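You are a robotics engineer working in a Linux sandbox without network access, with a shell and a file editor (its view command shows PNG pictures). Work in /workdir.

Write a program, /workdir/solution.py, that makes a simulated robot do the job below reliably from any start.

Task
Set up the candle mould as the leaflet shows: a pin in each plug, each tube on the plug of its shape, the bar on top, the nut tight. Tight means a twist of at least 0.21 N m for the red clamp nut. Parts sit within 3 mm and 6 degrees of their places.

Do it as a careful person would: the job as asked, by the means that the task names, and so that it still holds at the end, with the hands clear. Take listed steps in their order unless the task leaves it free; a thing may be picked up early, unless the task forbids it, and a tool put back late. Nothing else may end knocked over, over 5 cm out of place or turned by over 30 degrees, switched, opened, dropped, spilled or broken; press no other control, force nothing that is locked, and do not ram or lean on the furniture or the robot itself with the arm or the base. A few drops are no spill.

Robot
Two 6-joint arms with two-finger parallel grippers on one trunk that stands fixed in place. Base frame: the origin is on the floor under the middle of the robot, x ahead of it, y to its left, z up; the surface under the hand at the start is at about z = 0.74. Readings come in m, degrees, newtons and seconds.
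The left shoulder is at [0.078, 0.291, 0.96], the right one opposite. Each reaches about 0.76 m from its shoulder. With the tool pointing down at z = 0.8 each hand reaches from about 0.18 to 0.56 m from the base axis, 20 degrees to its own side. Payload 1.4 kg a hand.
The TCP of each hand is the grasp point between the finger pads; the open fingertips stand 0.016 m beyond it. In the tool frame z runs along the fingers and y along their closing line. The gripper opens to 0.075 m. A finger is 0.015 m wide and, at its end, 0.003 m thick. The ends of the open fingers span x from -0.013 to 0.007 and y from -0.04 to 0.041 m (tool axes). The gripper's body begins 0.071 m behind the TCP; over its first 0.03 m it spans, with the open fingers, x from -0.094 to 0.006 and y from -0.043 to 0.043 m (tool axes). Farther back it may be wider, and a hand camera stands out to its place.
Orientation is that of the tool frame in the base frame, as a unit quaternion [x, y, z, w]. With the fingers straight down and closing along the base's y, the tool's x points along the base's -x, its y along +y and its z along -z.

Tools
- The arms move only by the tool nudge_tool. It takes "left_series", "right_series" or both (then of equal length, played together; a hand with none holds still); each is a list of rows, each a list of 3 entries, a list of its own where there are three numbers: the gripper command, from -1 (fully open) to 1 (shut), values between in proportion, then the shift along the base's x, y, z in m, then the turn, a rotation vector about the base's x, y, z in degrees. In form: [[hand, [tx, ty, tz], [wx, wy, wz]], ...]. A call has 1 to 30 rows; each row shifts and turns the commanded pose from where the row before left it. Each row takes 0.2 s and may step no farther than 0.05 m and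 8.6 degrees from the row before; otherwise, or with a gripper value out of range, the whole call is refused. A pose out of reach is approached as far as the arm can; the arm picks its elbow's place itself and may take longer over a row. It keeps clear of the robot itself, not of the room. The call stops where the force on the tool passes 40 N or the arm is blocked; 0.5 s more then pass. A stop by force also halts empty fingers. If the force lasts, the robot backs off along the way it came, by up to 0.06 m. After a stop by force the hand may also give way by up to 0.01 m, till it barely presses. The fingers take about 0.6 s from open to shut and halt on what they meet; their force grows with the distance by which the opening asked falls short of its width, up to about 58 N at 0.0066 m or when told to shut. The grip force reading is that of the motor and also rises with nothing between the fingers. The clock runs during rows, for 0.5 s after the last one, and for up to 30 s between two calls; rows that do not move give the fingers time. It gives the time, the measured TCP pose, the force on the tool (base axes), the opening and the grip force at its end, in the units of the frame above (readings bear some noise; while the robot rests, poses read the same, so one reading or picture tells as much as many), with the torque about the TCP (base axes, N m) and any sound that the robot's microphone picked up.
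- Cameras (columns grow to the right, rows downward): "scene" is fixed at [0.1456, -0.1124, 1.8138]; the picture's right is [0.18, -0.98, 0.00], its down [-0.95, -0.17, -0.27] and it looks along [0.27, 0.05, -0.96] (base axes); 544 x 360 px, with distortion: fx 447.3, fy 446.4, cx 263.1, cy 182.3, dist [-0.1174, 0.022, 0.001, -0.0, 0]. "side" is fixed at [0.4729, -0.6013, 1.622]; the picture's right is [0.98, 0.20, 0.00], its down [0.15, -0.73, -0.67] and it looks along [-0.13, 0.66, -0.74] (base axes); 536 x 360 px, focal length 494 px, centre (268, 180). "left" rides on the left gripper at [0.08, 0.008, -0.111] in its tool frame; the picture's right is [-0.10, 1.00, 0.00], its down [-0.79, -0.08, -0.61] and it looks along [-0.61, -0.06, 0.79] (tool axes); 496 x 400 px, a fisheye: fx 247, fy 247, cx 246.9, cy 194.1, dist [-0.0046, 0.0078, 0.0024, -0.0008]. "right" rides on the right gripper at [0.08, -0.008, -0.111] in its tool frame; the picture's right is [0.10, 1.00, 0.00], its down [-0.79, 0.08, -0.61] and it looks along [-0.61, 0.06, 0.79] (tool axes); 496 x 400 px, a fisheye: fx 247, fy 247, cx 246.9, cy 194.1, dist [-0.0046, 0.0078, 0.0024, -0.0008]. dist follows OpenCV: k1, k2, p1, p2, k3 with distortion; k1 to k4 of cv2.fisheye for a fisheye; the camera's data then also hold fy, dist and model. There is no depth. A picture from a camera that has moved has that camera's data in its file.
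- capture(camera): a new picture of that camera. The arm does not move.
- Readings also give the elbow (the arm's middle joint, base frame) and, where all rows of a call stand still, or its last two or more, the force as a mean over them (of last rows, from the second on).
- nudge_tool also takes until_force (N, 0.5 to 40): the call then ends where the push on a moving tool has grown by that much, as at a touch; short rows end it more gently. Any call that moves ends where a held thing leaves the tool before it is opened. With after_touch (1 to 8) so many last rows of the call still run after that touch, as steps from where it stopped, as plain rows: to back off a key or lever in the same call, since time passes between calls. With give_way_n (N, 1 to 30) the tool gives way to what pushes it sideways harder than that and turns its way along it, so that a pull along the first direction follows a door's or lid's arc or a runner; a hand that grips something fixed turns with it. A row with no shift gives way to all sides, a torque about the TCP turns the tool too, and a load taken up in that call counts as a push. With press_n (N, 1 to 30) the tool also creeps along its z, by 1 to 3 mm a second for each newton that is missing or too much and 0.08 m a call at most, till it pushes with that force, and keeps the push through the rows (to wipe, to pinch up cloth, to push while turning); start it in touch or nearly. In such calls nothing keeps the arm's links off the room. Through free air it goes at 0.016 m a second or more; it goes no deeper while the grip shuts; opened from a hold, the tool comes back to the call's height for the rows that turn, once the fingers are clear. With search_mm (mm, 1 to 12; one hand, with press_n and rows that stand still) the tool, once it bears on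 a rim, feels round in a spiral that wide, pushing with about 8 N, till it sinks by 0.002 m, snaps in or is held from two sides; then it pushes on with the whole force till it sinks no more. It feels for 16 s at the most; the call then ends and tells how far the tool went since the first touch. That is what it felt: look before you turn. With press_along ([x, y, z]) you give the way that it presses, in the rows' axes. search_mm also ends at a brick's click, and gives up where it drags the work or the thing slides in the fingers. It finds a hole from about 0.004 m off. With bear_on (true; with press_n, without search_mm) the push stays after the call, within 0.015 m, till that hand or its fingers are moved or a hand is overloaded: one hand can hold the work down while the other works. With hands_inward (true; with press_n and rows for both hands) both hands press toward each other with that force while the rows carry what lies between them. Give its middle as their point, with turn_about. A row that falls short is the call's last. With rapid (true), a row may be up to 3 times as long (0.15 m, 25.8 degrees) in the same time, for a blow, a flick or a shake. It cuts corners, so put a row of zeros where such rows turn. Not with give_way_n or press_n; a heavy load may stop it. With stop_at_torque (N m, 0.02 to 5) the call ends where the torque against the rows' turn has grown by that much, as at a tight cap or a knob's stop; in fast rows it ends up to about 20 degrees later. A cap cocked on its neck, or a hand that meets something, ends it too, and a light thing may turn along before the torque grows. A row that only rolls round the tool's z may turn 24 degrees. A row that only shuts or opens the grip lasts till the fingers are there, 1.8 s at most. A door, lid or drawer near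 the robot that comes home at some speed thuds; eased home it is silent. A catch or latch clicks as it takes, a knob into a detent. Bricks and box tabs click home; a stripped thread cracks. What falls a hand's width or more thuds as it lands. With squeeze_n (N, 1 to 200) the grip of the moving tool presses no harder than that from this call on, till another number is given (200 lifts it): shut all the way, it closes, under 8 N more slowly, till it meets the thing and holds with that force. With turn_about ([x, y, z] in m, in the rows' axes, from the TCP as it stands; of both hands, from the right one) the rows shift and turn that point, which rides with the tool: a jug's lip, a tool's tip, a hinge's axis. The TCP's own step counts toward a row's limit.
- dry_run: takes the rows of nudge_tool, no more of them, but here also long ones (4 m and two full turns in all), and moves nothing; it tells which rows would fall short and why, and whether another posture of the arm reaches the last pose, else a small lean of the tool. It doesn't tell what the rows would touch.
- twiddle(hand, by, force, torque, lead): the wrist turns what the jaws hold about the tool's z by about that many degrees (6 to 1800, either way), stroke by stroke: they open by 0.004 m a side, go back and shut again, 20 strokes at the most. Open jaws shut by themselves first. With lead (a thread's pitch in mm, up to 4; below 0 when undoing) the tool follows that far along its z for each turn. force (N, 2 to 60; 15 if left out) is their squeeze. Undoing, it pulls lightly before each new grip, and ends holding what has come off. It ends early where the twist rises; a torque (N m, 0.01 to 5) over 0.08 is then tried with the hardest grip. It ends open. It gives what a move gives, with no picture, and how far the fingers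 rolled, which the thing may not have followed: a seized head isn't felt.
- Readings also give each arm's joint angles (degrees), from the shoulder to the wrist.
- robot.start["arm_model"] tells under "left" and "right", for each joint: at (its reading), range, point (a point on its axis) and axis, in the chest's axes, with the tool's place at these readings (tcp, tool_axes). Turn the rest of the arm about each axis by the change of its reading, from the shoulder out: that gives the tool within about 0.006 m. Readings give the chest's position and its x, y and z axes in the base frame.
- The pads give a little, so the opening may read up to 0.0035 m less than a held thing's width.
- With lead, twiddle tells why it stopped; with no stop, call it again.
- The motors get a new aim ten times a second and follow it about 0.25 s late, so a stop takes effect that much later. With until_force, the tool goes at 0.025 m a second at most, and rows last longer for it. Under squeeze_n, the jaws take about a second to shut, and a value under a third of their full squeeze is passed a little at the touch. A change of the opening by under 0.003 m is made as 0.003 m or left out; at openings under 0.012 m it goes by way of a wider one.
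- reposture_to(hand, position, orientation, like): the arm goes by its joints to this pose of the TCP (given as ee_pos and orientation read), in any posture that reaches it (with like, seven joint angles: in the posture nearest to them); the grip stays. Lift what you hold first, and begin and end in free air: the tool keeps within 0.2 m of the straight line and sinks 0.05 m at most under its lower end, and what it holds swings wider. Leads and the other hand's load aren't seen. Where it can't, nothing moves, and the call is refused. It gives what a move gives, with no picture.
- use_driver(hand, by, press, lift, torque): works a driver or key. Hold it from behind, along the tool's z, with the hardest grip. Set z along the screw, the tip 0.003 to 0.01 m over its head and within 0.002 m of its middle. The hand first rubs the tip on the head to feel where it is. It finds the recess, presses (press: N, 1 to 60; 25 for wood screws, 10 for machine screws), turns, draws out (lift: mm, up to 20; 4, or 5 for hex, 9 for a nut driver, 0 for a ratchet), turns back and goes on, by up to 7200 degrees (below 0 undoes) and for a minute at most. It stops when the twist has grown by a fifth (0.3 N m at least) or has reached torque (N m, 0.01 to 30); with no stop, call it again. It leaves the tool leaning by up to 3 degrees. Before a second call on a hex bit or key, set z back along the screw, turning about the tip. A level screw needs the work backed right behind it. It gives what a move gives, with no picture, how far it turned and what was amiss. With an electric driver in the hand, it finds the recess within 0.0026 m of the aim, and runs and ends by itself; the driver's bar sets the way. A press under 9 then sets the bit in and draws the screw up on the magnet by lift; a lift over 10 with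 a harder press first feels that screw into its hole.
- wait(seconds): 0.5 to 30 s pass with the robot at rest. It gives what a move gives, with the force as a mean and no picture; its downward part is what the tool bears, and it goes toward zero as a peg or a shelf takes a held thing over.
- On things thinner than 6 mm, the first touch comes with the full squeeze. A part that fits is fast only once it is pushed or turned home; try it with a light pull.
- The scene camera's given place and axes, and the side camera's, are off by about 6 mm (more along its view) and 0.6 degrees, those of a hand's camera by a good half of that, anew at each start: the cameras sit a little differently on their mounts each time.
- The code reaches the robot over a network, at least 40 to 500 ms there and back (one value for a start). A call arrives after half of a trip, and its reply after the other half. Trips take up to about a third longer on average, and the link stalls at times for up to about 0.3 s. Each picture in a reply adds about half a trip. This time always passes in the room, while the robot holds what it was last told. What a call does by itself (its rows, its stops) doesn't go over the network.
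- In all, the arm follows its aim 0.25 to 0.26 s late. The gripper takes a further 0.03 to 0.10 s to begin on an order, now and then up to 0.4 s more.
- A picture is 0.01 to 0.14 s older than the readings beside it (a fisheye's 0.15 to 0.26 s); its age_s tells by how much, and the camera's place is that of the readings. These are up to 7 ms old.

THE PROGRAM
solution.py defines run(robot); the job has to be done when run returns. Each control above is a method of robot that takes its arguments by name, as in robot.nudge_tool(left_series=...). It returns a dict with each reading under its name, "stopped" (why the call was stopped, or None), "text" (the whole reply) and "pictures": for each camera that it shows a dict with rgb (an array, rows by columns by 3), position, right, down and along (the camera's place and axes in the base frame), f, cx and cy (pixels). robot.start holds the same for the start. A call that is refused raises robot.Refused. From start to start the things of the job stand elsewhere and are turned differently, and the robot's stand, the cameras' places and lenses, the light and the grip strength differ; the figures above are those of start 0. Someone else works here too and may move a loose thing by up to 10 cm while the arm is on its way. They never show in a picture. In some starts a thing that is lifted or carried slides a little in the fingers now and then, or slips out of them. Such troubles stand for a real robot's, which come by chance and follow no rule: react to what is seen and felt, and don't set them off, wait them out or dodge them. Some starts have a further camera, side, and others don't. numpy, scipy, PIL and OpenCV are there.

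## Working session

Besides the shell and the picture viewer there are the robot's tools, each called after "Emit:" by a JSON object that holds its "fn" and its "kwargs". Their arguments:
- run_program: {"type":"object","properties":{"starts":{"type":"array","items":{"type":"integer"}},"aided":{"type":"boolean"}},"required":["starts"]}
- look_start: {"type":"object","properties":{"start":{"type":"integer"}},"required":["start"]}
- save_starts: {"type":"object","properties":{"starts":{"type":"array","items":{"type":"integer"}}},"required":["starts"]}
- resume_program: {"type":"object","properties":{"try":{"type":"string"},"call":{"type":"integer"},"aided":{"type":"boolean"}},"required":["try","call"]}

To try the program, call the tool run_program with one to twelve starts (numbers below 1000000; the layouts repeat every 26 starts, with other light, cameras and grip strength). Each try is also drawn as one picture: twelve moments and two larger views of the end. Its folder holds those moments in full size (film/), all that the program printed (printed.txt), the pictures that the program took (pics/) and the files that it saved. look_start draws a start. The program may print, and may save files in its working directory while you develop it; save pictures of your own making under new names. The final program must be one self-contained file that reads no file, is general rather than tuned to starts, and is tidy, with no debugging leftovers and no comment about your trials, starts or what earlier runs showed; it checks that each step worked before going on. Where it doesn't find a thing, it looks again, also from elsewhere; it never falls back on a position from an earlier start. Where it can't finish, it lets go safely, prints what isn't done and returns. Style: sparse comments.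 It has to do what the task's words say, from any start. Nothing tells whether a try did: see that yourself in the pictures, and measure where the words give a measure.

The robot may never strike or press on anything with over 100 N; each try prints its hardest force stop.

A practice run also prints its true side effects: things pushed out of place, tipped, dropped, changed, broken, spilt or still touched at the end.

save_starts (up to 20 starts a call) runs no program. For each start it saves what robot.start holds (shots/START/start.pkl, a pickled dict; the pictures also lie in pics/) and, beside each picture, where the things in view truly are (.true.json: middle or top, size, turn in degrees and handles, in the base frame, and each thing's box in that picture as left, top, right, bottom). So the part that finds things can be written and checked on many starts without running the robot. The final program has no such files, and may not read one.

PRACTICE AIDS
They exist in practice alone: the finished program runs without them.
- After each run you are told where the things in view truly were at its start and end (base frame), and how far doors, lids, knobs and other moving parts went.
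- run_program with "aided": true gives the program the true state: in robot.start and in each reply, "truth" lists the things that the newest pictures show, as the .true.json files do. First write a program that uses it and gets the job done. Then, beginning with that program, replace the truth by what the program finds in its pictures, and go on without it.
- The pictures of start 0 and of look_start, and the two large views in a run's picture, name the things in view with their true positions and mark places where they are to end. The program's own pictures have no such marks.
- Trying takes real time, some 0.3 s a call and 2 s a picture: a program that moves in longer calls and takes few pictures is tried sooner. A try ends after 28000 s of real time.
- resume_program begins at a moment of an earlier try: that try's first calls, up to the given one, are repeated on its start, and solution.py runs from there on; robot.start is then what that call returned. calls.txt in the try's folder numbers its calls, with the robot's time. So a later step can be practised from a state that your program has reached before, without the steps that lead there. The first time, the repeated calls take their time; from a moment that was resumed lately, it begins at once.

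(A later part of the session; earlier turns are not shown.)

```bash
cd /workdir/dev; cat p2*.py
```

```text
# ---------------------------------------------------------------- what the parts look like

RED = np.array([1.0, -0.6, -0.4])
BRIGHT = np.full(3, 1 / 3)
GREY_ON_MAT = np.array([-1.0, 2.0, -1.0])
ANY = np.zeros(3)


def brightness(c):
    return np.log(c.mean(-1) + 8)


def excess(c, more, less):
    return (c[..., more] - c[..., less]) / (c[..., more] + c[..., less] + 12)


def redness(c):
    return ramp(excess(c, 0, 1), 0.12, 0.22) * ramp(np.abs(excess(c, 1, 2) - 0.02), 0.24, 0.15)


def blueness(c):
    return ramp(excess(c, 2, 0), 0.12, 0.28)


def greenness(c):
    return ramp(np.minimum(excess(c, 1, 0), excess(c, 1, 2) + 0.06), 0.03, 0.13)


def amberness(c):
    return ramp(excess(c, 1, 2), 0.08, 0.25) * ramp(excess(c, 0, 1), -0.02, 0.04)


def greyness(c):
    return ramp(np.ptp(c, axis=-1) / (c.mean(-1) + 20), 0.36, 0.2)


def warmth(c):
    return excess(c, 1, 2)


def brownness(c):
    return ramp(excess(c, 0, 1), 0.02, 0.05) * ramp(np.abs(warmth(c) - 0.075), 0.1, 0.05)


class Outline:
    """A convex outline: its corners, and points on its sides with their outward normals."""

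    def __init__(self, corners, spacing=0.004):
        self.corners = np.array(corners, float)
        points, normals = [], []
        for a, b in zip(self.corners, np.roll(self.corners, -1, 0)):
            n = max(1, int(round(norm(b - a) / spacing)) - 1)
            points += [a + (b - a) * (k + 1) / (n + 1) for k in range(n)]
            normals += [unit((b - a)[::-1] * [1, -1])] * n
        self.points, self.normals = np.array(points), np.array(normals)


def ellipse(a, b=None, n=32):
    t = np.arange(n) * 2 * np.pi / n
    return Outline(np.c_[a * np.cos(t), (b or a) * np.sin(t)] / np.cos(np.pi / n), 1)


def polygon(n, apothem):
    t = (np.arange(n) + 0.5) * 2 * np.pi / n
    return Outline(np.c_[np.cos(t), np.sin(t)] * apothem / np.cos(np.pi / n))


def rectangle(a, b, spacing=0.006):
    return Outline([(a, b), (-a, b), (-a, -b), (a, -b)], spacing)


def edges(points, along, outward, colour, contrast=20.0, weight=1.0):
    """Rows of point, tangent, outward direction, colour step, usual contrast and weight."""
    rows = np.zeros((len(points), 14))
    rows[:, :3], rows[:, 3:6], rows[:, 6:9] = points, along, outward
    rows[:, 9:12], rows[:, 12], rows[:, 13] = colour, contrast, weight
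    return rows


def loop(outline, z, colour, at=(0, 0), **kind):
    N = np.c_[outline.normals, np.zeros(len(outline.normals))]
    return edges(np.c_[outline.points + at, np.full(len(N), z)], np.cross(UP, N), N, colour, **kind)


def facing(outline, eye, at=(0, 0)):
    return ((eye[:2] - outline.points - at) * outline.normals).sum(1)


def flanks(outline, low, high, eye, colour, **kind):
    """The silhouette of a prism's walls, without the end that faces the eye."""
    rows = []
    near = facing(outline, eye) > 0.03 * norm(eye)
    for z, sign in ((low, -1), (high, 1)):
        if sign * (eye[2] - z) < 0:
            rows.append(loop(outline, z, colour, **kind)[near])
            rows[-1][:, 6:9] = sign * UP
    if near.any():
        across = unit(np.array([-eye[1], eye[0]]))
        sight = outline.corners - eye[:2]
        bearing = sight @ across / norm(sight, axis=1)
        z = np.linspace(low, high, int((high - low) / 0.005) + 3)[1:-1]
        for k, sign in ((bearing.argmax(), 1), (bearing.argmin(), -1)):
            points = np.c_[np.tile(outline.corners[k], (len(z), 1)), z]
            rows.append(edges(points, UP, np.r_[sign * across, 0], colour, **kind))
    return rows


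def end_toward(eye, height):
    return [z for z, sign in ((0, -1), (height, 1)) if sign * (eye[2] - z) > 0.1 * norm(eye)]


class Part:
    """A rigid thing whose frame lies in the middle of its foot, z up.

    Its solids are rows of middle (3), half size (3) and the radius of the upright edges. It looks
    alike turns times in a full turn (0: always). It belongs at place in the mould's frame, and
    is brought down to it from rise above; from entry above on, it has to fit to within leeway.
    """
    turns = 1
    sides = np.arange(0, 360, 15)
    best_tilt, sweep, squeeze, weight, in_block = 15, 0, 30, 0.0, False
    rise, entry, leeway, peek = 0.046, 0.016, 0.002, 0.0

    def __init__(self, name, half, height, radius=0.0):
        self.name, self.half, self.height, self.level = name, np.array(half), height, height
        self.solids = np.array([[0, 0, height / 2, *half, height / 2, radius]])
        self.T = self.place = self.seat = None
        self.lost = True

    @property
    def middle(self):
        return apply(self.T, UP * self.height / 2)

    def at(self, T):
        twin = copy.copy(self)
        twin.T = T
        return twin

    def width(self, side):
        return 2 * self.half[1]

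    def play(self):
        """The covariance of its pose when it sits in its place."""
        return spread(1, (0.5, 0.5, 2))

    def pinches(self, tilt):
        """Where to grip, as a height on the part, the point of the tool that goes there, and a cost."""
        return [(0.0015 + 0.006 * np.cos(tilt) + 0.006 * abs(np.sin(tilt)), (-0.001, 0, 0.01), 0)]

    def balls(self):
        r = self.half.min() if self.height > 0.02 else self.height
        x, z = (np.linspace(a, b, int((b - a) / max(r, 0.006)) + 2) for a, b in (
            (r - self.half[0], self.half[0] - r), (r / 2, max(r / 2, self.height - r / 2))))
        return np.array([(a, 0, b, r) for a in np.unique(x) for b in np.unique(z)])

    def distance(self, P):
        """How far points lie outside the part."""
        P, nearest = apply(inv(self.T), P), np.inf
        for s in self.solids:
            d = np.abs(P - s[:3]) - s[3:6] + (s[6], s[6], 0)
            side = np.hypot(np.maximum(d[..., 0], 0), np.maximum(d[..., 1], 0)) - s[6]
            nearest = np.minimum(nearest, np.hypot(np.maximum(side, 0), np.maximum(d[..., 2], 0))
                                 + np.minimum(np.maximum(side, d[..., 2]), 0))
        return nearest

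    def shell(self):
        """Points round each solid, for its shadow in a picture."""
        t = np.arange(16) * np.pi / 8 + 0.01
        ring = np.c_[np.cos(t), np.sin(t)]
        for s in self.solids:
            xy = s[:2] + np.sign(ring) * (s[3:5] - s[6]) + ring * s[6]
            yield apply(self.T, np.vstack([np.c_[xy, np.full(16, s[2] + k * s[5])] for k in (-1, 1)]))


class Base(Part):
    sure = 0.6
    PLATE, PLUG_TOP, POST_TOP, HOLE_DEPTH = 0.0198, 0.0358, 0.112, 0.016
    SEATS = (0.1, 0.044, -0.044, -0.1)
    PLUGS = (ellipse(0.019), polygon(4, 0.0171), ellipse(0.0142, 0.0225), polygon(6, 0.0175))
    RIM, HOLE, POST = rectangle(0.1343, 0.0398, 0.008), ellipse(0.0035, n=10), ellipse(0.004, n=16)

    def __init__(self):
        super().__init__('base', (0.135, 0.04), self.PLATE)
        plugs = [[x, 0, 0.028, 0.02, 0.021, 0.008, 0.012] for x in self.SEATS]
        self.solids = np.vstack([self.solids, plugs, [0, 0, 0.056, 0.004, 0.004, 0.056, 0.004]])
        self.covered, self.post_foot = [False] * 4, self.PLATE
        self.level = self.PLUG_TOP

    def edges(self, eye):
        near = facing(self.RIM, eye)
        rows = [loop(self.RIM, self.PLATE, GREY_ON_MAT, contrast=14, weight=0.4)[near < 0],
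                loop(self.RIM, self.PLATE, BRIGHT, contrast=14, weight=0.4)[near > 0.02],
                loop(self.RIM, 0.0038, -BRIGHT, contrast=14, weight=0.3)[near > 0.06]]
        for x, plug, covered in zip(self.SEATS, self.PLUGS, self.covered):
            if not covered:
                slope = facing(plug, eye, (x, 0)) / (eye[2] - self.PLUG_TOP)
                side = loop(plug, np.nan, RED, (x, 0), contrast=25)
                side[:, 2] = np.where(slope > 0, self.PLATE, self.PLUG_TOP + np.where(slope > -0.85, -0.0017, 0.0003))
                side[:, :3] -= 0.00165 * side[:, 6:9] * (slope <= -0.85)[:, None]
                rows += [side, loop(self.HOLE, self.PLUG_TOP, (-0.7, -0.2, -0.1), (x, 0), weight=0.6)]
        return np.vstack(rows + flanks(self.POST, self.post_foot, self.POST_TOP - 0.005, eye, ANY, weight=0.5)[-2:])

    def gains(self, view):
        """The colour gains that make the grey plate look grey."""
        spots = [(x, y, self.PLATE) for x in (-0.125, -0.072, -0.015, 0.015, 0.072, 0.125) for y in (-0.033, 0.033)]
        uv = view.project(apply(self.T, spots))
        colours = sample(view.image, uv[view.shows(uv)] if view.shows(uv).any() else uv) + 1
        return np.clip(np.median(colours.mean(1, keepdims=True) / colours, 0), 0.85, 1.18)

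    def likeness(self, plan):
        inner = np.vstack([plug.points[::3] - 0.005 * plug.normals[::3] + (x, 0)
                           for x, plug in zip(self.SEATS, self.PLUGS)])
        between = [(x, y) for x in (-0.072, 0, 0.072) for y in (-0.03, 0.03)]
        return plan.mean(redness, inner) * (1 - plan.mean(redness, between))


class Pin(Part):
    turns, best_tilt, squeeze, weight, sure = 0, 25, 200, 0.15, 0.3
    SIDE = ellipse(0.002, n=12)

    def __init__(self):
        super().__init__('pin', (0.002, 0.002), 0.09, 0.002)
        self.sunk, self.in_block = 0.0, True

    @property
    def sweep(self):
        return 0 if self.seat is None else Nut.sweep

    def play(self):
        return hinged(spread(0.3, (2, 2, 0.1)), UP * 0.009)

    def pinches(self, tilt):
        if self.seat is not None:
            return [(0.083, (-0.001, 0, 0.01), 0)]
        return [(0.055, (-0.002, 0, 0.005), 0), (0.07, (-0.002, 0, 0.005), 0.5)]

    def edges(self, eye):
        rows = flanks(self.SIDE, self.sunk + 0.002, self.height - 0.002, eye, ANY, contrast=16)[-2:]
        across = unit(np.cross(UP, eye))
        for z, out in ((0.0006, -UP), (self.height - 0.0006, UP))[self.sunk > 0:]:
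            rows.append(edges([z * UP], across, out, ANY, contrast=12, weight=2))
            rows += [edges([z * UP - 0.0015 * out + 0.0013 * k * across], 0.4 * k * across - out, k * across + out, ANY, 14)
                     for k in (-1, 1)]
        return np.vstack(rows)


class Tube(Part):
    weight, rise = 1.15, 0.105
    WALL = 0.0032

    def __init__(self, name, shape, half, radius, turns, sides, tint, sure):
        super().__init__(name + ' tube', half, 0.07, radius)
        self.outer, self.inner, self.turns, self.tint = shape(0), shape(self.WALL), turns, tint
        self.sides, self.sure = np.arange(90, 450, sides), sure

    def width(self, side):
        return np.ptp(self.outer.corners @ (-np.sin(side), np.cos(side)))

    def pinches(self, tilt):
        deep, shallow = (-0.002, 0, 0.005), (-0.003, 0, 0.011)
        return [(0.045, deep, 0), (0.052, deep, 0.2), (0.06, deep, 0.8), (0.059, shallow, 2), (0.063, shallow, 4)]

    def edges(self, eye):
        rows = flanks(self.outer, 0, self.height, eye, ANY, contrast=16, weight=0.7)
        for z in end_toward(eye, self.height):
            near = facing(self.outer, eye) > 0
            rows += [loop(self.inner, z, -BRIGHT), loop(self.outer, z, BRIGHT)[near],
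                     loop(self.outer, z, ANY, weight=0.7)[~near]]
        return np.vstack(rows)

    def likeness(self, plan):
        P, N = self.outer.points[::2], self.outer.normals[::2]
        rim = P - N * self.WALL / 2
        ridge = (0.75 * plan.step(brightness, rim, P - 0.007 * N, 0.3)
                 + 0.25 * plan.step(brightness, rim, P + 0.004 * N, 0.15))
        return ridge * (0.2 + 0.8 * plan.mean(self.tint, np.vstack([rim, rim, P - 0.005 * N])))


class Bar(Part):
    turns, sides, best_tilt, squeeze, weight, sure = 2, np.array([0, 180]), -5, 200, 1.45, 0.66
    entry, leeway, peek = 0.022, 0.001, 0.023
    FACE = rectangle(0.128, 0.009)
    HOLES = [(x, ellipse(0.00365 if x else 0.0046, n=12)) for x in Base.SEATS + (0,)]

    def __init__(self):
        super().__init__('bar', (0.128, 0.009), 0.01)

    def edges(self, eye):
        z = self.height if eye[2] > 0 else 0
        return np.vstack([loop(self.FACE, z, BRIGHT, weight=0.7)]
                         + [loop(hole, z, -BRIGHT, (x, 0)) for x, hole in self.HOLES])

    def likeness(self, plan):
        xs = np.array([-0.12, -0.085, -0.06, -0.022, 0.022, 0.06, 0.085, 0.12])
        face = np.array([(x, y) for x in xs for y in (-0.005, 0.005)])
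        holes = np.array([(x, 0) for x, _ in self.HOLES])
        return (plan.step(brightness, face, face * (1, 2.8), 0.25) * plan.mean(greyness, face[::2])
                * (0.4 + 0.6 * plan.step(brightness, holes + (0.009, 0), holes, 0.2)))


class Nut(Part):
    turns, best_tilt, sweep, weight, sure = 0, 10, 6, 0.4, 0.66
    rise, entry, leeway = 0.04, 0.012, 0.001
    PITCH, THREAD_START, FIRMNESS = 0.00125, 0.0075, 0.8
    SIDE, BORE, BOSS = ellipse(0.0155, n=28), ellipse(0.004, n=10), 0.004

    def __init__(self):
        super().__init__('nut', (0.016, 0.016), 0.015, 0.016)

    def pinches(self, tilt):
        above = 0.0025 if self.seat is None else 0.0045
        return [(above + 0.006 * np.cos(tilt) + 0.006 * abs(np.sin(tilt)), (-0.001, 0, 0.01), 0)]

    def edges(self, eye):
        rows = flanks(self.SIDE, self.BOSS, self.height, eye, RED, contrast=25)
        for z in end_toward(eye, self.height):
            near = facing(self.SIDE, eye) > 0
            rows += [loop(self.SIDE, z, RED, contrast=25)[~near],
                     loop(self.SIDE, z, (0.8, 0.1, 0.1), weight=0.5)[near], loop(self.BORE, z, (-1, 0, 0))]
        return np.vstack(rows)

    def likeness(self, plan):
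        N = self.SIDE.normals[::2]
        return (plan.mean(redness, 0.011 * N) * ramp(plan.mean(redness, 0.022 * N), 0.95, 0.45)
                * (0.2 + 0.8 * plan.step(brightness, 0.009 * N[::2], 0 * N[::2], 0.3)))


class Crown:
    """What shows of the mould from close above: the rims of its tubes, the post and the bar."""
    name, POST_FACE = 'crown', ellipse(0.00315, n=12)

    def __init__(self, parts):
        self.tubes = [part for part in parts if isinstance(part, Tube) and part.seat is not None]
        self.bar = next((part for part in parts if isinstance(part, Bar) and part.seat is not None), None)

    def edges(self, eye):
        foot = Base.PLATE + (0.08 if self.bar else 0.07)
        rows = flanks(Base.POST, foot, Base.POST_TOP - 0.001, eye, ANY, weight=1)[-2:]
        rows.append(loop(self.POST_FACE, Base.POST_TOP, BRIGHT, contrast=50, weight=2))
        for part in self.tubes + [self.bar] * bool(self.bar):
            own = part.edges(apply(inv(part.seat), eye))
            own = own[own[:, 2] > part.height - 1e-4]
            own[:, :3], own[:, 13] = apply(part.seat, own[:, :3]), 0.3 * own[:, 13]
            own[:, 3:9] = (own[:, 3:9].reshape(-1, 3) @ part.seat[:3, :3].T).reshape(-1, 6)
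            rows.append(own)
        return np.vstack(rows)


class Block(Part):
    turns, sure = 2, 0.62
    FACE = rectangle(0.075, 0.025)
    HOLES, HOLE_FLOOR = (-0.054, -0.018, 0.018, 0.054), 0.008

    def __init__(self):
        super().__init__('pin block', (0.075, 0.025), 0.026)

    def edges(self, eye):
        near = facing(self.FACE, eye) > 0
        return np.vstack(flanks(self.FACE, 0, self.height, eye, -BRIGHT, weight=0.6)
                         + [loop(self.FACE, self.height, BRIGHT)[near],
                            loop(self.FACE, self.height, ANY, contrast=14)[~near]])

    def likeness(self, plan):
        P, N = self.FACE.points[::2], self.FACE.normals[::2]
        inner, outer, ends = P - 0.004 * N, P + 0.005 * N, np.abs(N[:, 0]) > 0.5
        return (np.minimum(*(plan.differ(warmth, inner[k], outer[k], 0.07) for k in (ends, ~ends)))
                * plan.mean(brownness, inner))


class Leaflet(Part):
    """A sheet that leans back; its frame lies in the middle of its lower edge, y to the front."""
    LEAN, LENGTH = rad(29), 0.297

    def __init__(self):
        super().__init__('leaflet', (0.21, 0.003), self.LENGTH)
        self.solids[0, [1, 4]] = -0.04, 0.043

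    def edges(self, eye):
        x, z = np.linspace(-0.2, 0.2, 30), np.linspace(0.01, 0.29, 15)
        rows = [edges(np.c_[x, 0 * x, 0 * x + h], (1, 0, 0), k * UP, BRIGHT, weight=w)
                for h, k, w in ((0, -1, 1), (self.LENGTH, 1, 0.5))]
        return np.vstack(rows + [edges(np.c_[0 * z + 0.21 * k, 0 * z, z], UP, (k, 0, 0), (0, 0.3, 0.7))
                                 for k in (-1, 1)])


def make_tubes():
    return [Tube('round', lambda d: ellipse(0.0231 - d), (0.023, 0.023), 0.023, 0, 15, greyness, 0.62),
            Tube('square', lambda d: polygon(4, 0.021 - d), (0.021, 0.021), 0, 4, 90, blueness, 0.47),
            Tube('oval', lambda d: ellipse(0.0182 - d, 0.0265 - d), (0.018, 0.0265), 0.018, 2, 90, amberness, 0.45),
            Tube('hexagonal', lambda d: polygon(6, 0.0214 - d), (0.0215, 0.0245), 0.019, 6, 60, greenness, 0.47)]


# ---------------------------------------------------------------- finding parts in pictures

class Plan:
    """Scores a pattern of points at every place of a plan view, for one yaw at a time."""

    def __init__(self, view, z, middle, half, size):
        self.cell, self.pad = 0.0016, int(size / 0.0016) + 2
        self.colours, valid, grid = view.plan(z, middle, half + self.pad * self.cell, self.cell)
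        self.valid, self.layers, self.turn = valid.astype(np.float32), {}, np.eye(2)
        self.grid = self.at(grid, (0, 0))

    def at(self, layer, point):
        i, j = self.pad + np.round(self.turn @ point / self.cell).astype(int)
        n = len(layer) - 2 * self.pad
        return layer[i:i + n, j:j + n]

    def layer(self, feature):
        if feature not in self.layers:
            self.layers[feature] = feature(self.colours).astype(np.float32)
        return self.layers[feature]

    def average(self, value, *points):
        total = count = 0
        for group in zip(*points):
            seen = self.at(self.valid, group[0]) * self.at(self.valid, group[-1])
            total, count = total + seen * value(*group), count + seen
        return total / np.maximum(count, 0.7 * len(points[0]))

    def mean(self, feature, points):
        return self.average(lambda p: self.at(self.layer(feature), p), points)

    def step(self, feature, high, low, full):
        F = self.layer(feature)
        return self.average(lambda a, b: np.clip((self.at(F, a) - self.at(F, b)) / full, 0, 1), high, low)

    def differ(self, feature, first, second, full):
        F = self.layer(feature)
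        return self.average(lambda a, b: np.minimum(np.abs(self.at(F, a) - self.at(F, b)) / full, 1), first, second)


def detect(view, part, middle, half, allowed=None, count=4):
    """The likeliest upright poses of a part on the table, as (score, pose), best first."""
    size = norm(part.half)
    plan = Plan(view, TABLE + part.level, middle, half, size + 0.012)
    span = 2 * np.pi / part.turns if part.turns else 1e-3
    best = np.zeros(plan.grid.shape[:2], np.float32)
    yaws = best.copy()
    for yaw in np.arange(0, span, 0.005 / size):
        plan.turn = rot(2, yaw)[:2, :2]
        score = part.likeness(plan)
        yaws[score > best], best = yaw, np.maximum(best, score)
    if allowed is not None:
        best *= allowed(plan.grid)
    best = cv2.GaussianBlur(best, (0, 0), 0.6) * 0.3 + best * 0.7
    found = []
    for _ in range(count):
        k = np.unravel_index(best.argmax(), best.shape)
        found.append((float(best[k]), flat(*plan.grid[k][:2], yaws[k])))
        best[norm(plan.grid - plan.grid[k], axis=-1) < 0.025] = 0
    return found


def edge_geometry(view, rows, T):
    P = apply(T, rows[:, :3])
    uv = view.project(P)
    along, outward = (view.project(P + 1e-4 * rows[:, k:k + 3] @ T[:3, :3].T) - uv for k in (3, 6))
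    normal = unit(along[:, ::-1] * (1, -1))
    return P, uv, normal * np.sign((outward * normal).sum(1))[:, None]


def edge_strength(step, colour):
    """How strongly colour steps (..., rows, 3) agree with what each row expects."""
    return np.where(colour.any(-1), (step * colour).sum(-1), norm(step, axis=-1) / 1.7)


def match_edges(view, rows, uv, normal, reach):
    """The nearest strong edge along each normal: its distance in pixels and a weight."""
    s = np.arange(-reach - 1.5, reach + 1.51, 0.5)
    tangent = normal[:, ::-1] * (1, -1)
    line = uv + s[:, None, None] * normal
    colours = sum(sample(view.image, line + k * tangent) for k in (-1, 0, 1)) / 3
    e, s = edge_strength(colours[:-2] - colours[2:], rows[:, 9:12]), s[1:-1]
    peaks = np.where((e[1:-1] >= e[:-2]) & (e[1:-1] >= e[2:]), e[1:-1], 0)
    peaks = np.sqrt(np.maximum(peaks, 0)) * np.exp(-0.5 * (s[1:-1, None] / reach) ** 2)
    k, i = peaks.argmax(0) + 1, np.arange(len(uv))
    a, b, c = e[k - 1, i], e[k, i], e[k + 1, i]
    distance = s[k] + 0.5 * np.clip(0.5 * (a - c) / np.minimum(a - 2 * b + c, -1e-6), -1, 1)
    return distance, ramp(b / rows[:, 12], 0.2, 1) * (peaks.max(0) > 0)


def visible_edges(view, part, T):
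    rows = part.edges(apply(inv(T), view.eye))
    return rows[view.shows(view.project(apply(T, rows[:, :3])))]


class Fit:
    """A pose refined on a part's edges under a Gaussian prior, and how well it agrees."""

    def __init__(self, view, part, prior, cov, start=None, reaches=(4, 3, 2, 1.5, 1.5)):
        T, firmness = prior if start is None else start, np.linalg.inv(cov)
        self.T, self.cov, self.quality, self.support, self.merit = T, cov, 0.0, 0.0, -np.inf
        for reach in reaches:
            rows = visible_edges(view, part, T)
            if len(rows) < 8:
                return
            P, uv, normal = edge_geometry(view, rows, T)
            distance, strength = match_edges(view, rows, uv, normal, reach)
            moved = view.project(apply(nudged(T, 1e-6 * np.eye(6)), rows[:, :3]))
            J = ((moved - uv) * normal).sum(-1).T / 1e-6
            d, drift = np.zeros(6), offset(T, prior)
            for _ in range(4):
                agree = strength / (1 + ((distance - J @ d) / max(0.9, reach / 1.6)) ** 2) ** 2
                w = agree * rows[:, 13] / 0.6 ** 2
                info = J.T @ (J * w[:, None])
                d = np.linalg.solve(info + firmness, J.T @ (w * distance) - firmness @ drift)
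            T = nudged(T, d)
        self.T, self.cov = T, np.linalg.inv(info + firmness)
        self.support = agree @ rows[:, 13]
        self.quality = self.support / rows[:, 13].sum()
        self.merit = self.support - 0.45 * rows[:, 13].sum() - 0.1 * (drift + d) @ firmness @ (drift + d)


def search(view, part, prior, cov, tries=3000, keep=4):
    """Like Fit, but first scans the prior's whole spread for the part's outline."""
    rows = part.edges(apply(inv(prior), view.eye))
    rows = rows[::len(rows) // 120 + 1]
    _, uv, normal = edge_geometry(view, rows, prior)
    random, root = np.random.default_rng(0), np.linalg.cholesky(cov)
    sweep = view.project(apply(nudged(prior, root.T), rows[:, :3])) - uv
    blur = np.clip(norm(sweep, axis=(0, 2)).mean() / 5, 1, 5)
    z, jitter = 1.3 * random.standard_normal((tries, 6)), 0.4
    z[0] = 0
    for width in np.geomspace(blur, 1, 4):
        image = cv2.GaussianBlur(view.image, (0, 0), 0.7 * width)
        uv = view.project(apply(nudged(prior, z @ root.T), rows[:, :3]))
        step = sample(image, uv - width * normal) - sample(image, uv + width * normal)
        agree = np.clip(edge_strength(step, rows[:, 9:12]) / (2.5 * rows[:, 12]), 0, 1)
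        score = np.where(view.shows(uv), agree, 0.2) @ rows[:, 13] / rows[:, 13].sum()
        elite = z[np.argsort(0.002 * (z * z).sum(1) - score)[:tries // 40]]
        z = np.vstack([elite, np.repeat(elite, 15, 0) + jitter * random.standard_normal((15 * len(elite), 6))])
        jitter *= 0.5
    starts = [prior] + list(nudged(prior, elite[:3 * keep:3] @ root.T))
    return max((Fit(view, part, prior, cov, T) for T in starts), key=lambda fit: fit.support)


def scan(view, part, prior, cov, rises):
    """A search at the prior, or higher up by one of the rises where that fits clearly better."""
    usual = search(view, part, prior, cov, 600, 2)
    other = max((search(view, part, shifted(prior, UP * rise), cov, 300, 1) for rise in rises),
                key=lambda fit: fit.merit, default=usual)
    return other if other.merit > usual.merit + 1 + 0.04 * usual.support else usual
```

```bash
cd /workdir/dev; cat p3.py p4.py
```

```text
# ---------------------------------------------------------------- arms

class Chain:
    """Closed-form kinematics of one arm, in joint angles that are alike for both arms."""
    JOINTS = [0, 1, 3, 4, 5, 6]

    def __init__(self, start, side):
        model, chest = start['arm_model'][side], np.array(start['chest position'])
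        mirror = np.sign(model['axis'][0][2])
        self.side = side
        self.sign, self.zero = np.array([mirror, 1, 1, 1, mirror, mirror]), rad([0, 0, 0, 0, 90, 0])
        self.limits = np.sort((rad(model['range'])[self.JOINTS].T - self.zero).T * self.sign[:, None])
        q, P = self.canonical(model['at']), np.array(model['point'])[self.JOINTS] + chest
        self.root = np.r_[P[0, :2], P[1, 2]]
        forearm, wrist = rot(2, -q[0]) @ (P[3] - P[2]), rot(2, q[0]) @ rot(1, q[1:4].sum())
        self.bend = q[1] + q[2] - np.arctan2(forearm[0], forearm[2])
        self.links = norm(P[1] - self.root), norm(P[2] - P[1]), norm(forearm), (P[4] - P[3]) @ wrist[:, 2]
        self.tip = ((model['tcp'] + chest - P[3] - self.links[3] * wrist[:, 2])
                    @ wrist @ rot(0, q[4]) @ rot(2, q[5]))

    def canonical(self, degrees):
        return (rad(degrees)[self.JOINTS] - self.zero) * self.sign

    def frames(self, q):
        """The places of shoulder, elbow and the two wrist joints, and the tool's pose."""
        yaw, pitch = rot(2, q[..., 0]), np.cumsum(q[..., 1:4], -1) - (0, self.bend, 0)
        points = [self.root + self.links[0] * yaw[..., 0]]
        for k in range(3):
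            R = yaw @ rot(1, pitch[..., k])
            points.append(points[-1] + self.links[k + 1] * R[..., 2])
        R = R @ rot(0, q[..., 4]) @ rot(2, q[..., 5])
        return points, pose(points[-1] + R @ self.tip, R)

    def fk(self, q):
        return self.frames(q)[1]

    def jacobian(self, q):
        return offset(self.fk(q + 1e-6 * np.eye(6)), self.fk(q)).T / 1e-6

    def ik(self, T):
        offset_, upper, fore, wrist = self.links
        w = apply(T, -self.tip) - self.root
        yaw = np.arctan2(w[..., 1], w[..., 0])
        L = rot(2, -yaw) @ T[..., :3, :3]
        pitch = np.arctan2(L[..., 0, 2], L[..., 2, 2]) % (2 * np.pi)
        r = np.hypot(w[..., 0], w[..., 1]) - offset_ - wrist * np.sin(pitch)
        z = w[..., 2] - wrist * np.cos(pitch)
        fold = np.arccos(np.clip((r * r + z * z - upper ** 2 - fore ** 2) / (2 * upper * fore), -1, 1))
        lift = np.arctan2(r, z) - np.arctan2(fore * np.sin(fold), upper + fore * np.cos(fold))
        return np.stack([yaw, lift, fold + self.bend, pitch - lift - fold - self.bend,
                         -np.arcsin(np.clip(L[..., 1, 2], -1, 1)), np.arctan2(L[..., 1, 0], L[..., 1, 1])], -1)

    def margin(self, q):
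        """Degrees to the nearest joint limit or to a stretched elbow."""
        limits = np.minimum(q - self.limits[:, 0], self.limits[:, 1] - q).min(-1)
        return np.degrees(np.minimum(limits, (q[..., 2] - self.bend - rad(8)) / 3))

    def weight(self, q):
        """The rough torque of the arm's own weight on each joint."""
        P, T = self.frames(q)
        centres = [(a + b) / 2 for a, b in zip(P, P[1:])] + [P[3] + T[..., :3, :3] @ (0.005, 0, 0.07)]
        yaw = rot(2, q[..., 0])
        axes = [yaw[..., 1]] * 3 + [(yaw @ rot(1, q[..., 1:4].sum(-1)))[..., 0]]
        torque = np.zeros(q.shape)
        for j, axis in enumerate(axes):
            lever = sum(force * (c - P[j]) for force, c in zip((11.8, 9.8, 5.9, 9.8)[j:], centres[j:]))
            torque[..., j + 1] = lever[..., 0] * axis[..., 1] - lever[..., 1] * axis[..., 0]
        return torque

    def read(self, reply):
        """Joint angles from a reply, sharpened by its finer tool pose."""
        q = self.canonical(reply[self.side + '_joint angles'])
        T = pose(reply[self.side + '_ee_pos'], Rotation.from_quat(reply[self.side + '_orientation']).as_matrix())
        weights = np.repeat([4.0, 0.75], 3)
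        J = self.jacobian(q) * weights[:, None]
        return q + np.linalg.solve(J.T @ J + np.eye(6), J.T @ (weights * offset(T, self.fk(q))))


class Fingers:
    """The gripper's shape in the tool frame."""
    OPEN, FACE, TIP = 0.075, 0.0057, 0.016
    DEPTHS = np.array([-0.071, -0.052, -0.042, -0.03, -0.015, -0.005, 0.005, 0.015])
    THICKNESS = np.array([0.0221, 0.0221, 0.0187, 0.0134, 0.0072, 0.0057, 0.0037, 0.0016])
    BACK = np.array([-0.075, -0.065, -0.056, -0.0448, -0.031, -0.022, -0.0138, -0.0036])

    def __init__(self, gap):
        self.gap = gap

    def edges(self, eye):
        rows, z = [], np.linspace(-0.05, 0.013, 24)
        for k in (-1, 1):
            outer = np.c_[0 * z + self.FACE, k * (self.gap / 2 + np.interp(z, self.DEPTHS, self.THICKNESS)), z]
            inner = np.c_[np.interp(z, self.DEPTHS, self.BACK),
                          k * (self.gap / 2 + np.interp(z, (-0.03, -0.01, 0.005), (0.002, 0.0005, 0.0001))), z][8:]
            rows += [edges(P, unit(np.gradient(P, axis=0)), (0, side, 0), -BRIGHT, contrast=14)
                     for P, side in ((outer, k), (inner, -k))]
            rows.append(edges([(0.0034, k * (self.gap / 2 + 0.001), 0.0159)], (0, 1, 0), UP, -BRIGHT, 14, 3))
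        return np.vstack(rows)

    def shell(self):
        for k in (-1, 1):
            rings = [[(self.FACE, k * (self.gap / 2 + t), z), (self.FACE, k * self.gap / 2, z), (x, k * self.gap / 2, z)]
                     for z, t, x in zip(self.DEPTHS, self.THICKNESS, self.BACK)]
            yield from (np.array(a + b) for a, b in zip(rings, rings[1:]))
        yield np.array([(x, y, z) for x in (0.006, -0.094) for y in (-0.062, 0, 0.062) for z in (-0.067, -0.13)])

    def balls(self):
        """Spheres that cover fingers, body and camera, as rows of middle and radius."""
        rows = []
        for z in (0.0142, 0.01, 0.005, -0.001, -0.008, -0.016, -0.026, -0.038, -0.052):
            r, back = max(np.interp(z, self.DEPTHS, self.THICKNESS) / 2, 0.0015), np.interp(z, self.DEPTHS, self.BACK)
            count = int((self.FACE - back) / (r + 0.003)) + 1
            rows += [(x, k * (self.gap / 2 + r), z, r) for k in (-1, 1)
                     for x in np.linspace(back + r / 2, self.FACE + 0.001 - r, max(count, 2))]
        wide = max(0.028, self.gap / 2 + 0.004)
        rows += [(x, y, -0.085, 0.02) for x in (-0.01, -0.044, -0.078) for y in np.linspace(-wide, wide, 4)]
        rows += [(-0.044, 0, -0.12, 0.042), (0.015, 0, -0.115, 0.015), (0.045, 0, -0.12, 0.015), (0.085, 0, -0.118, 0.027)]
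        return np.array(rows)


class Lead:
    """How far a command has to lead the joints, for their friction and for the weight in the hand.

    A Kalman filter learns a scale for each joint's friction, and that weight.
    """
    STIFFNESS = np.array([80, 80, 80, 10, 10, 10])
    IDLE, PER_TORQUE = rad([0.25, 0.34, 0.05, 0.18, 0.36, 0.34]), rad([0, 0.042, 0.08, 0.46, 0.45, 0])

    def __init__(self, chain):
        self.chain, self.state, self.cov = chain, np.r_[np.ones(6), 0.0], np.diag([0.12 ** 2] * 6 + [0])

    def carry(self, weight):
        self.cov[6], self.cov[:, 6] = 0, 0
        self.state[6], self.cov[6, 6] = weight, 0.25 ** 2 * (weight > 0)

    def terms(self, q, heading):
        band = self.IDLE + self.PER_TORQUE * np.abs(self.chain.weight(q))
        return np.c_[np.diag(heading * band), self.chain.jacobian(q)[2] / self.STIFFNESS]

    def at(self, q, heading):
        return self.terms(q, heading) @ self.state

    def learn(self, q, heading, seen):
        H, back = self.terms(q, heading), np.linalg.inv(self.chain.jacobian(q))
        self.cov += np.diag([0.015 ** 2] * 6 + [0])
        S = H @ self.cov @ H.T + back @ spread(0.7, 0.13) @ back.T + rad(0.06) ** 2 * np.eye(6)
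        miss = seen - H @ self.state
        gain = self.cov @ H.T @ np.linalg.inv(S) / max(1, miss @ np.linalg.solve(S, miss) / 10)
        self.state, self.cov = self.state + gain @ miss, self.cov - gain @ H @ self.cov


class Hand:
    """One arm with its camera. It corrects for joint friction and for errors in the joint readings."""
    PLAY = rad([0.17, 0.05, 0.04, 0.03, 0.05, 0.04])
    # Error terms: joint offsets, sag under load, the tool's seat and the shoulder's seat.
    USUAL = np.r_[np.zeros(6), rad([0, 0.02, 0.05, 0.25, 0.8, 0]), 0.0015, 0, 0.0015, np.zeros(9)]
    DOUBT = np.r_[rad([0.5, 1.2, 1.8, 2, 1.5, 2.8, 0, 0.05, 0.1, 0.25, 0.3, 0]), [0.0015] * 3, rad([0.3] * 3),
                  0.007, 0.007, 0.001, rad([0, 0, 0.6])]

    def __init__(self, robot, side):
        self.robot, self.side, self.chain = robot, side, Chain(robot.start, side)
        self.reply, self.q = robot.start, self.chain.read(robot.start)
        self.aim, self.grip = self.chain.fk(self.q), -1.0
        self.lead, self.slack = Lead(self.chain), np.zeros(6)
        self.mount = inv(self.aim) @ View(robot.start['pictures'][side]).T
        self.errors, self.gains = self.USUAL, 1.0
        self.calibrated, self.load, self.hold = False, None, None

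    @property
    def gap(self):
        return self.reply[self.side + '_finger_gap']

    @property
    def twist(self):
        return self.reply[self.side + '_wrist_torque'][2]

    @property
    def links(self):
        return self.q - self.PLAY * self.slack

    @property
    def T(self):
        return self.tool(self.links)

    def tool(self, q, errors=None):
        e = self.errors if errors is None else errors
        T = self.chain.fk(q + e[:6] + e[6:12] * self.chain.weight(q))
        return nudged(np.eye(4), e[18:]) @ T @ nudged(np.eye(4), e[12:18])

    def joints(self, T):
        e = self.errors
        q = self.chain.ik(inv(nudged(np.eye(4), e[18:])) @ T @ inv(nudged(np.eye(4), e[12:18]))) - e[:6]
        return q - e[6:12] * self.chain.weight(q - e[6:12] * self.chain.weight(q))

    def balls(self, q, gap):
        """The middles and radii of spheres round gripper, forearm and load, at joint positions q."""
        rows, P = Fingers(gap).balls(), self.chain.frames(q)[0]
        if self.load is not None:
            cover = self.load.balls()
            rows = np.vstack([rows, np.c_[apply(self.hold, cover[:, :3]), cover[:, 3]]])
        arm = np.stack([P[1] + t * (P[2] - P[1]) for t in (0, 0.25, 0.5, 0.75, 1)] + [P[3]], -2)
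        return np.concatenate([arm, apply(self.tool(q), rows[:, :3])], -2), np.r_[[0.045] * 6, rows[:, 3]]

    def shell(self):
        P, T = self.chain.frames(self.q)
        star = 0.06 * np.vstack([np.eye(3), -np.eye(3)])
        return ([np.vstack([a + star, b + star]) for a, b in zip(P, P[1:])]
                + [apply(T, points) for points in Fingers(self.gap).shell()]
                + [np.vstack([P[3], apply(T, self.mount[:3, 3]) + star / 2])])

    def row_to(self, aim):
        step = offset(aim, self.aim)
        shift, turn = step[:3].round(4), np.degrees(step[3:]).round(2)
        self.aim = nudged(self.aim, np.r_[shift, rad(turn)])
        return [self.grip, shift.tolist(), turn.tolist()]

    def send(self, aims, **options):
        """Plays commanded poses, split into rows that the robot accepts."""
        poses, last = [], self.aim
        for aim in aims:
            step = offset(aim, last)
            n = int(max(norm(step[:3]) / 0.045, norm(step[3:]) / rad(8))) + 1
            poses += [nudged(last, step * (k + 1) / n) for k in range(n)]
            last = aim
        for k in range(0, len(poses), 30):
            rows = [self.row_to(T) for T in poses[k:k + 30]]
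            self.take(self.robot.nudge_tool(**{self.side + '_series': rows}, **options))
            if self.reply['stopped'] or 'out of reach' in self.reply['text']:
                self.aim = self.chain.fk(self.q)
                return False
        return True

    def take(self, reply):
        q = self.chain.read(reply)
        self.slack = np.clip(self.slack + (q - self.q) / (2 * self.PLAY), -1, 1)
        self.reply, self.q = reply, q

    def follow(self, path, free=True, **options):
        """Runs through joint positions, each led by as much as friction will hold the joints back."""
        last, slack, still = self.links, self.slack, rad(0.05)
        travel = np.array(path) - last
        first = travel[(np.abs(travel) > still).argmax(0), range(6)]
        heading = np.where(np.where(np.abs(first) > still, first, slack) < 0, -1, 1)
        aims = list(np.linspace(self.chain.ik(self.aim), self.q + self.lead.at(last, heading), 4)[1:3])
        for q in path:
            heading = np.where((last - q) * heading > still, -heading, heading)
            ahead = np.maximum((q - last) * heading, 0) * heading
            last, slack = last + ahead, np.clip(slack + ahead / self.PLAY, -1, 1)
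            aims.append(q + self.PLAY * slack + self.lead.at(q, heading))
        aims = np.clip(aims, self.chain.limits[:, 0] + rad(0.3), self.chain.limits[:, 1] - rad(0.3))
        done = self.send(self.chain.fk(np.vstack([aims, aims[-1:]])), **options)
        if done and free and np.abs(travel).max() > rad(2):
            self.lead.learn(self.q, heading, self.chain.ik(self.aim) - self.q)
        return done

    def pushing(self, T, point, force):
        """The joint aims with which a point of the tool, held at T, exerts this force."""
        q = self.joints(T)
        wrench = np.r_[force, np.cross(T[:3, :3] @ point, force)]
        return q + wrench @ self.chain.jacobian(q) / Lead.STIFFNESS

    def line(self, T, step=0.012, **options):
        """A straight move that slows down at its end."""
        d = offset(T, self.T)
        n = int(max(norm(d[:3]), 0.2 * norm(d[3:])) / step) + 1
        t = np.r_[np.arange(1, n) / n, 1 - 0.4 / n, 1 - 0.12 / n, 1][:, None]
        return self.follow(self.joints(nudged(self.T, d * t)), **options)

    def settle(self, T, tolerance, point=np.zeros(3), step=0.012):
        """Moves straight to T, and corrects till a point of the tool is within tolerance along the tool's axes."""
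        for _ in range(4):
            if norm((apply(self.T, point) - apply(T, point)) * (1, 1, 0.6) @ T[:3, :3] / tolerance) < 1:
                break
            self.line(T, step)

    def set_gap(self, gap, **options):
        self.grip = float(np.clip(1 - 2 * gap / Fingers.OPEN, -1, 1))
        self.send([self.aim] * 2, **options)

    def carry(self, part):
        self.load = part
        self.lead.carry(part.weight if part else 0.0)

    def look(self):
        view = View(self.robot.capture(camera=self.side)['pictures'][self.side], self.gains)
        view.T = self.T @ self.mount
        return view.without(apply(self.T, P) for P in Fingers(self.gap).shell())

    def find_fingers(self, views):
        """Corrects the camera's seat on the gripper by where it sees the open fingers."""
        view = copy.copy(views[0])
        view.T, view.blocked = self.mount, 0 * view.blocked
        view.image = np.mean([np.sqrt(64 * v.image) for v in views], 0)
        fit = Fit(view, Fingers(Fingers.OPEN), np.eye(4), hinged(spread(2.7, 0.25), view.eye),
                  reaches=(12, 10, 8, 6, 4, 3, 2, 2))
        if fit.quality > 0.4:
            self.mount = inv(fit.T) @ self.mount

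    def calibrate(self, sightings, base):
        """Fits the error terms to sightings of the base: joints, the camera pose assumed, the fit."""
        Q, cameras, fits = zip(*sightings)
        Q, cameras, seen = np.array(Q), np.array(cameras), np.array([fit.T for fit in fits])
        sharpness = np.linalg.inv(np.linalg.cholesky([2 * fit.cov + spread(0.4, 0.08) for fit in fits]))

        def residuals(x):
            expected = cameras @ inv(self.tool(Q, self.USUAL + x * self.DOUBT) @ self.mount) @ base
            r = (sharpness @ offset(expected, seen)[..., None]).ravel()
            return np.r_[r / (1 + r * r / 9) ** 0.25, x]

        result = least_squares(residuals, np.zeros(len(self.USUAL)))
        self.errors = self.USUAL + result.x * self.DOUBT
        return norm(result.fun[:6 * len(Q)].reshape(-1, 6), axis=1)


# ---------------------------------------------------------------- planning

TILTS = rad(np.r_[-20:56:5, 57.5:66:2.5])


def clearance(hand, q, gap, obstacles, floor=True):
    """The least distance between the arm at joint positions q and the things round it."""
    P, radii = hand.balls(q, gap)
    # Only the fingers and their load may come down to the table.
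    headroom = P[..., 2] - TABLE - np.where(radii < 0.0125, -0.012, 0.007)
    trunk = np.maximum(np.maximum(P[..., 0] - 0.12, P[..., 2] - 0.98), np.abs(P[..., 1]) - 0.38)
    free = np.minimum(headroom, trunk) - radii if floor else np.ones(P.shape[:-1])
    for thing in obstacles:
        near = norm(P - thing.middle, axis=-1) - radii < norm(thing.half) + thing.height / 2 + 0.12
        near &= P[..., 2] - radii < thing.middle[2] + max(thing.height, 0.11) + 0.04
        free[near] = np.minimum(free[near], thing.distance(P[near]) - np.broadcast_to(radii, near.shape)[near])
    return free.min(-1)


def pose_costs(hand, poses, lifts, gap, obstacles):
    """How awkward tool poses are, together with the way up from them; infinite where impossible."""
    q = hand.joints(np.stack([shifted(poses, UP * lift) for lift in lifts], 1))
    margin, cost = hand.chain.margin(q).min(1), np.full(len(poses), np.inf)
    for k in np.array_split(np.flatnonzero(margin > 2.5), 4):
        if len(k):
            room = clearance(hand, q[k], gap, obstacles).min(1)
            cost[k] = np.where(room > 0.001, 0.008 / np.maximum(room, 0.001), np.inf)
    return cost + 5 / np.maximum(margin, 1) + 0.25 * (q[:, 0, 4:] ** 2).sum(1)


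class Grasp:
    """A hand, its pose G on a part, and the part's pose at the goal; the cost covers both ends."""

    def __init__(self, cost, hand, G, width, pinch, goal):
        self.cost, self.hand, self.G, self.width, self.pinch, self.goal = cost, hand, G, width, pinch, goal
        self.hold = inv(G)


def open_gap(width):
    return np.minimum(width + 0.016, Fingers.OPEN)


def parting_gap(width):
    return np.maximum(width + 0.007, 0.014)


def best_grasp(hand, part, goal, obstacles, rough=False):
    """The best way for one hand to bring a part to its goal.

    In a rough move a tube may be taken from any side, and may end turned in any way.
    """
    askew = rough and isinstance(part, Tube)
    sides, turns = (rad(Part.sides), 0) if askew else (rad(part.sides), part.turns)
    turns = turns if part.seat is None else 1
    rise, sweep = (0.04, 0) if rough else (part.rise, part.sweep)
    options = [(tilt, *pinch) for tilt in TILTS for pinch in part.pinches(tilt)]
    tilts, heights, points, extras = map(np.array, zip(*options))
    G = pose(heights[:, None] * UP, tool_axes(sides[:, None], tilts)) @ pose(-points)
    widths = np.array([part.width(side) for side in sides]).round(3)
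    take, put = np.zeros((2,) + G.shape[:2])
    for width in np.unique(widths):
        k, shape = widths == width, (-1, len(options))
        poses = G[k].reshape(-1, 4, 4)
        take[k] = pose_costs(hand, part.T @ poses, (0, 0.025, 0.05), open_gap(width), obstacles).reshape(shape)
        put[k] = pose_costs(hand, goal @ poses, (0, 0.025, rise), parting_gap(width), obstacles).reshape(shape)
    take += 60 * askew * (widths - widths.min())[:, None]
    put = np.mean([np.roll(put, k, 0) for k in range(sweep + 1)], 0)
    alike = np.cos((sides[:, None] - sides) * turns) > 0.999
    cost = (take[:, None] + put + np.where(alike, 0, np.inf)[..., None]
            + extras + ((tilts - rad(part.best_tilt)) / rad(30)) ** 2)
    a, b, m = np.unravel_index(cost.argmin(), cost.shape)
    return Grasp(cost[a, b, m], hand, G[a, m], widths[a], points[m], goal @ flat(0, 0, sides[b] - sides[a], 0))


def joint_path(hand, corners):
    """Steps of one row each along straight lines in joint space, slower at both ends."""
    fine = np.vstack([np.linspace(a, b, 20) for a, b in zip(corners, corners[1:])])
    T = hand.chain.fk(fine)
    d = offset(T[1:], T[:-1])
    rows = np.r_[0, np.cumsum(np.max([norm(d[:, :3], axis=1) / 0.03, norm(d[:, 3:], axis=1) / rad(6.5),
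                                      np.abs(np.diff(fine, axis=0)).max(1) / rad(7)], 0) + 1e-9)]
    t = np.linspace(0, 1, int(1.25 * rows[-1]) + 3)[1:]
    t = t - 0.75 * np.sin(2 * np.pi * t) / (2 * np.pi) * np.where(t < 0.5, 0.5, 1)
    return np.stack([np.interp(t * rows[-1], rows, column) for column in fine.T], 1), fine


def route(hand, goal, obstacles, room=0.025):
    """A path to the goal joints that passes over all loose parts, and higher or nearer if need be."""
    def via(q, up, back):
        T, (P, radii) = hand.tool(q), hand.balls(q, hand.gap)
        up += far * max(0, TABLE + 0.14 - (P[:, 2] - radii).min())
        inward = unit((hand.chain.root - T[:3, 3]) * (1, 1, 0))
        q = hand.joints(shifted(T, UP * up + back * inward))
        return np.clip(q, hand.chain.limits[:, 0] + rad(3), hand.chain.limits[:, 1] - rad(3))

    ends = np.array([hand.links, goal])
    far = norm(np.diff(hand.tool(ends)[:, :2, 3], axis=0)) > 0.05
    allowed = np.minimum(clearance(hand, ends, hand.gap, obstacles) - 0.002, room)
    detours, best = [(0, 0), (0.04, 0), (0.08, 0), (0.06, 0.06), (0.13, 0.03), (0.12, 0.12)], (-np.inf, None)
    for first, second in sorted(((a, b) for a in detours for b in detours), key=np.sum):
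        path, fine = joint_path(hand, [ends[0], via(ends[0], *first), via(goal, *second), goal])
        P = hand.chain.fk(fine)[:, :3, 3]
        wanted = np.minimum(room, (allowed + 0.15 * norm(P[:, None] - P[[0, -1]], axis=-1)).min(1))
        spare = (clearance(hand, fine, hand.gap, obstacles) - wanted).min()
        if spare >= 0:
            return path
        best = max(best, (spare, path), key=lambda option: option[0])
    if best[0] < -0.6 * room:
        raise Trouble('no free way for the %s arm' % hand.side)
    return best[1]


def viewpoints(hand, base, obstacles, count=6):
    """Joint positions, as unlike each other as can be, from which the hand sees the whole base."""
    random, n = np.random.default_rng(0), 2500
    P = base.T[:3, 3] + random.uniform((-0.16, -0.14, 0.16), (0.0, 0.14, 0.22), (n, 3))
    azimuth = np.arctan2(*(P - hand.chain.root).T[1::-1]) + random.uniform(-0.7, 0.7, n)
    T = pose(P, tool_axes(azimuth, random.uniform(0, 0.8, n)) @ rot(2, random.uniform(-0.8, 0.8, n)))
    q = hand.joints(T)
    sight = unit(apply(inv(T @ hand.mount), apply(base.T, [(x, 0, base.PLATE) for x in (-0.135, 0, 0.135)])))
    q = q[(hand.chain.margin(q) > 5) & (sight[..., 2].min(1) > 0.7) & (sight[:, 1, 1] < -0.08)
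          & (sight[..., 1].min(1) > -0.6)]
    q = q[clearance(hand, q, Fingers.OPEN, obstacles) > 0.04] if len(q) else q
    if len(q) < count:
        raise Trouble('the %s hand cannot look at the base' % hand.side)
    chosen = [q[norm(q - q.mean(0), axis=1).argmin()]]
    while len(chosen) < count:
        chosen.append(q[norm(q[:, None] - np.array(chosen), axis=-1).min(1).argmax()])
    tour = [chosen.pop(0)]
    while chosen:
        tour.append(chosen.pop(norm(chosen - tour[-1], axis=1).argmin()))
    return tour
```

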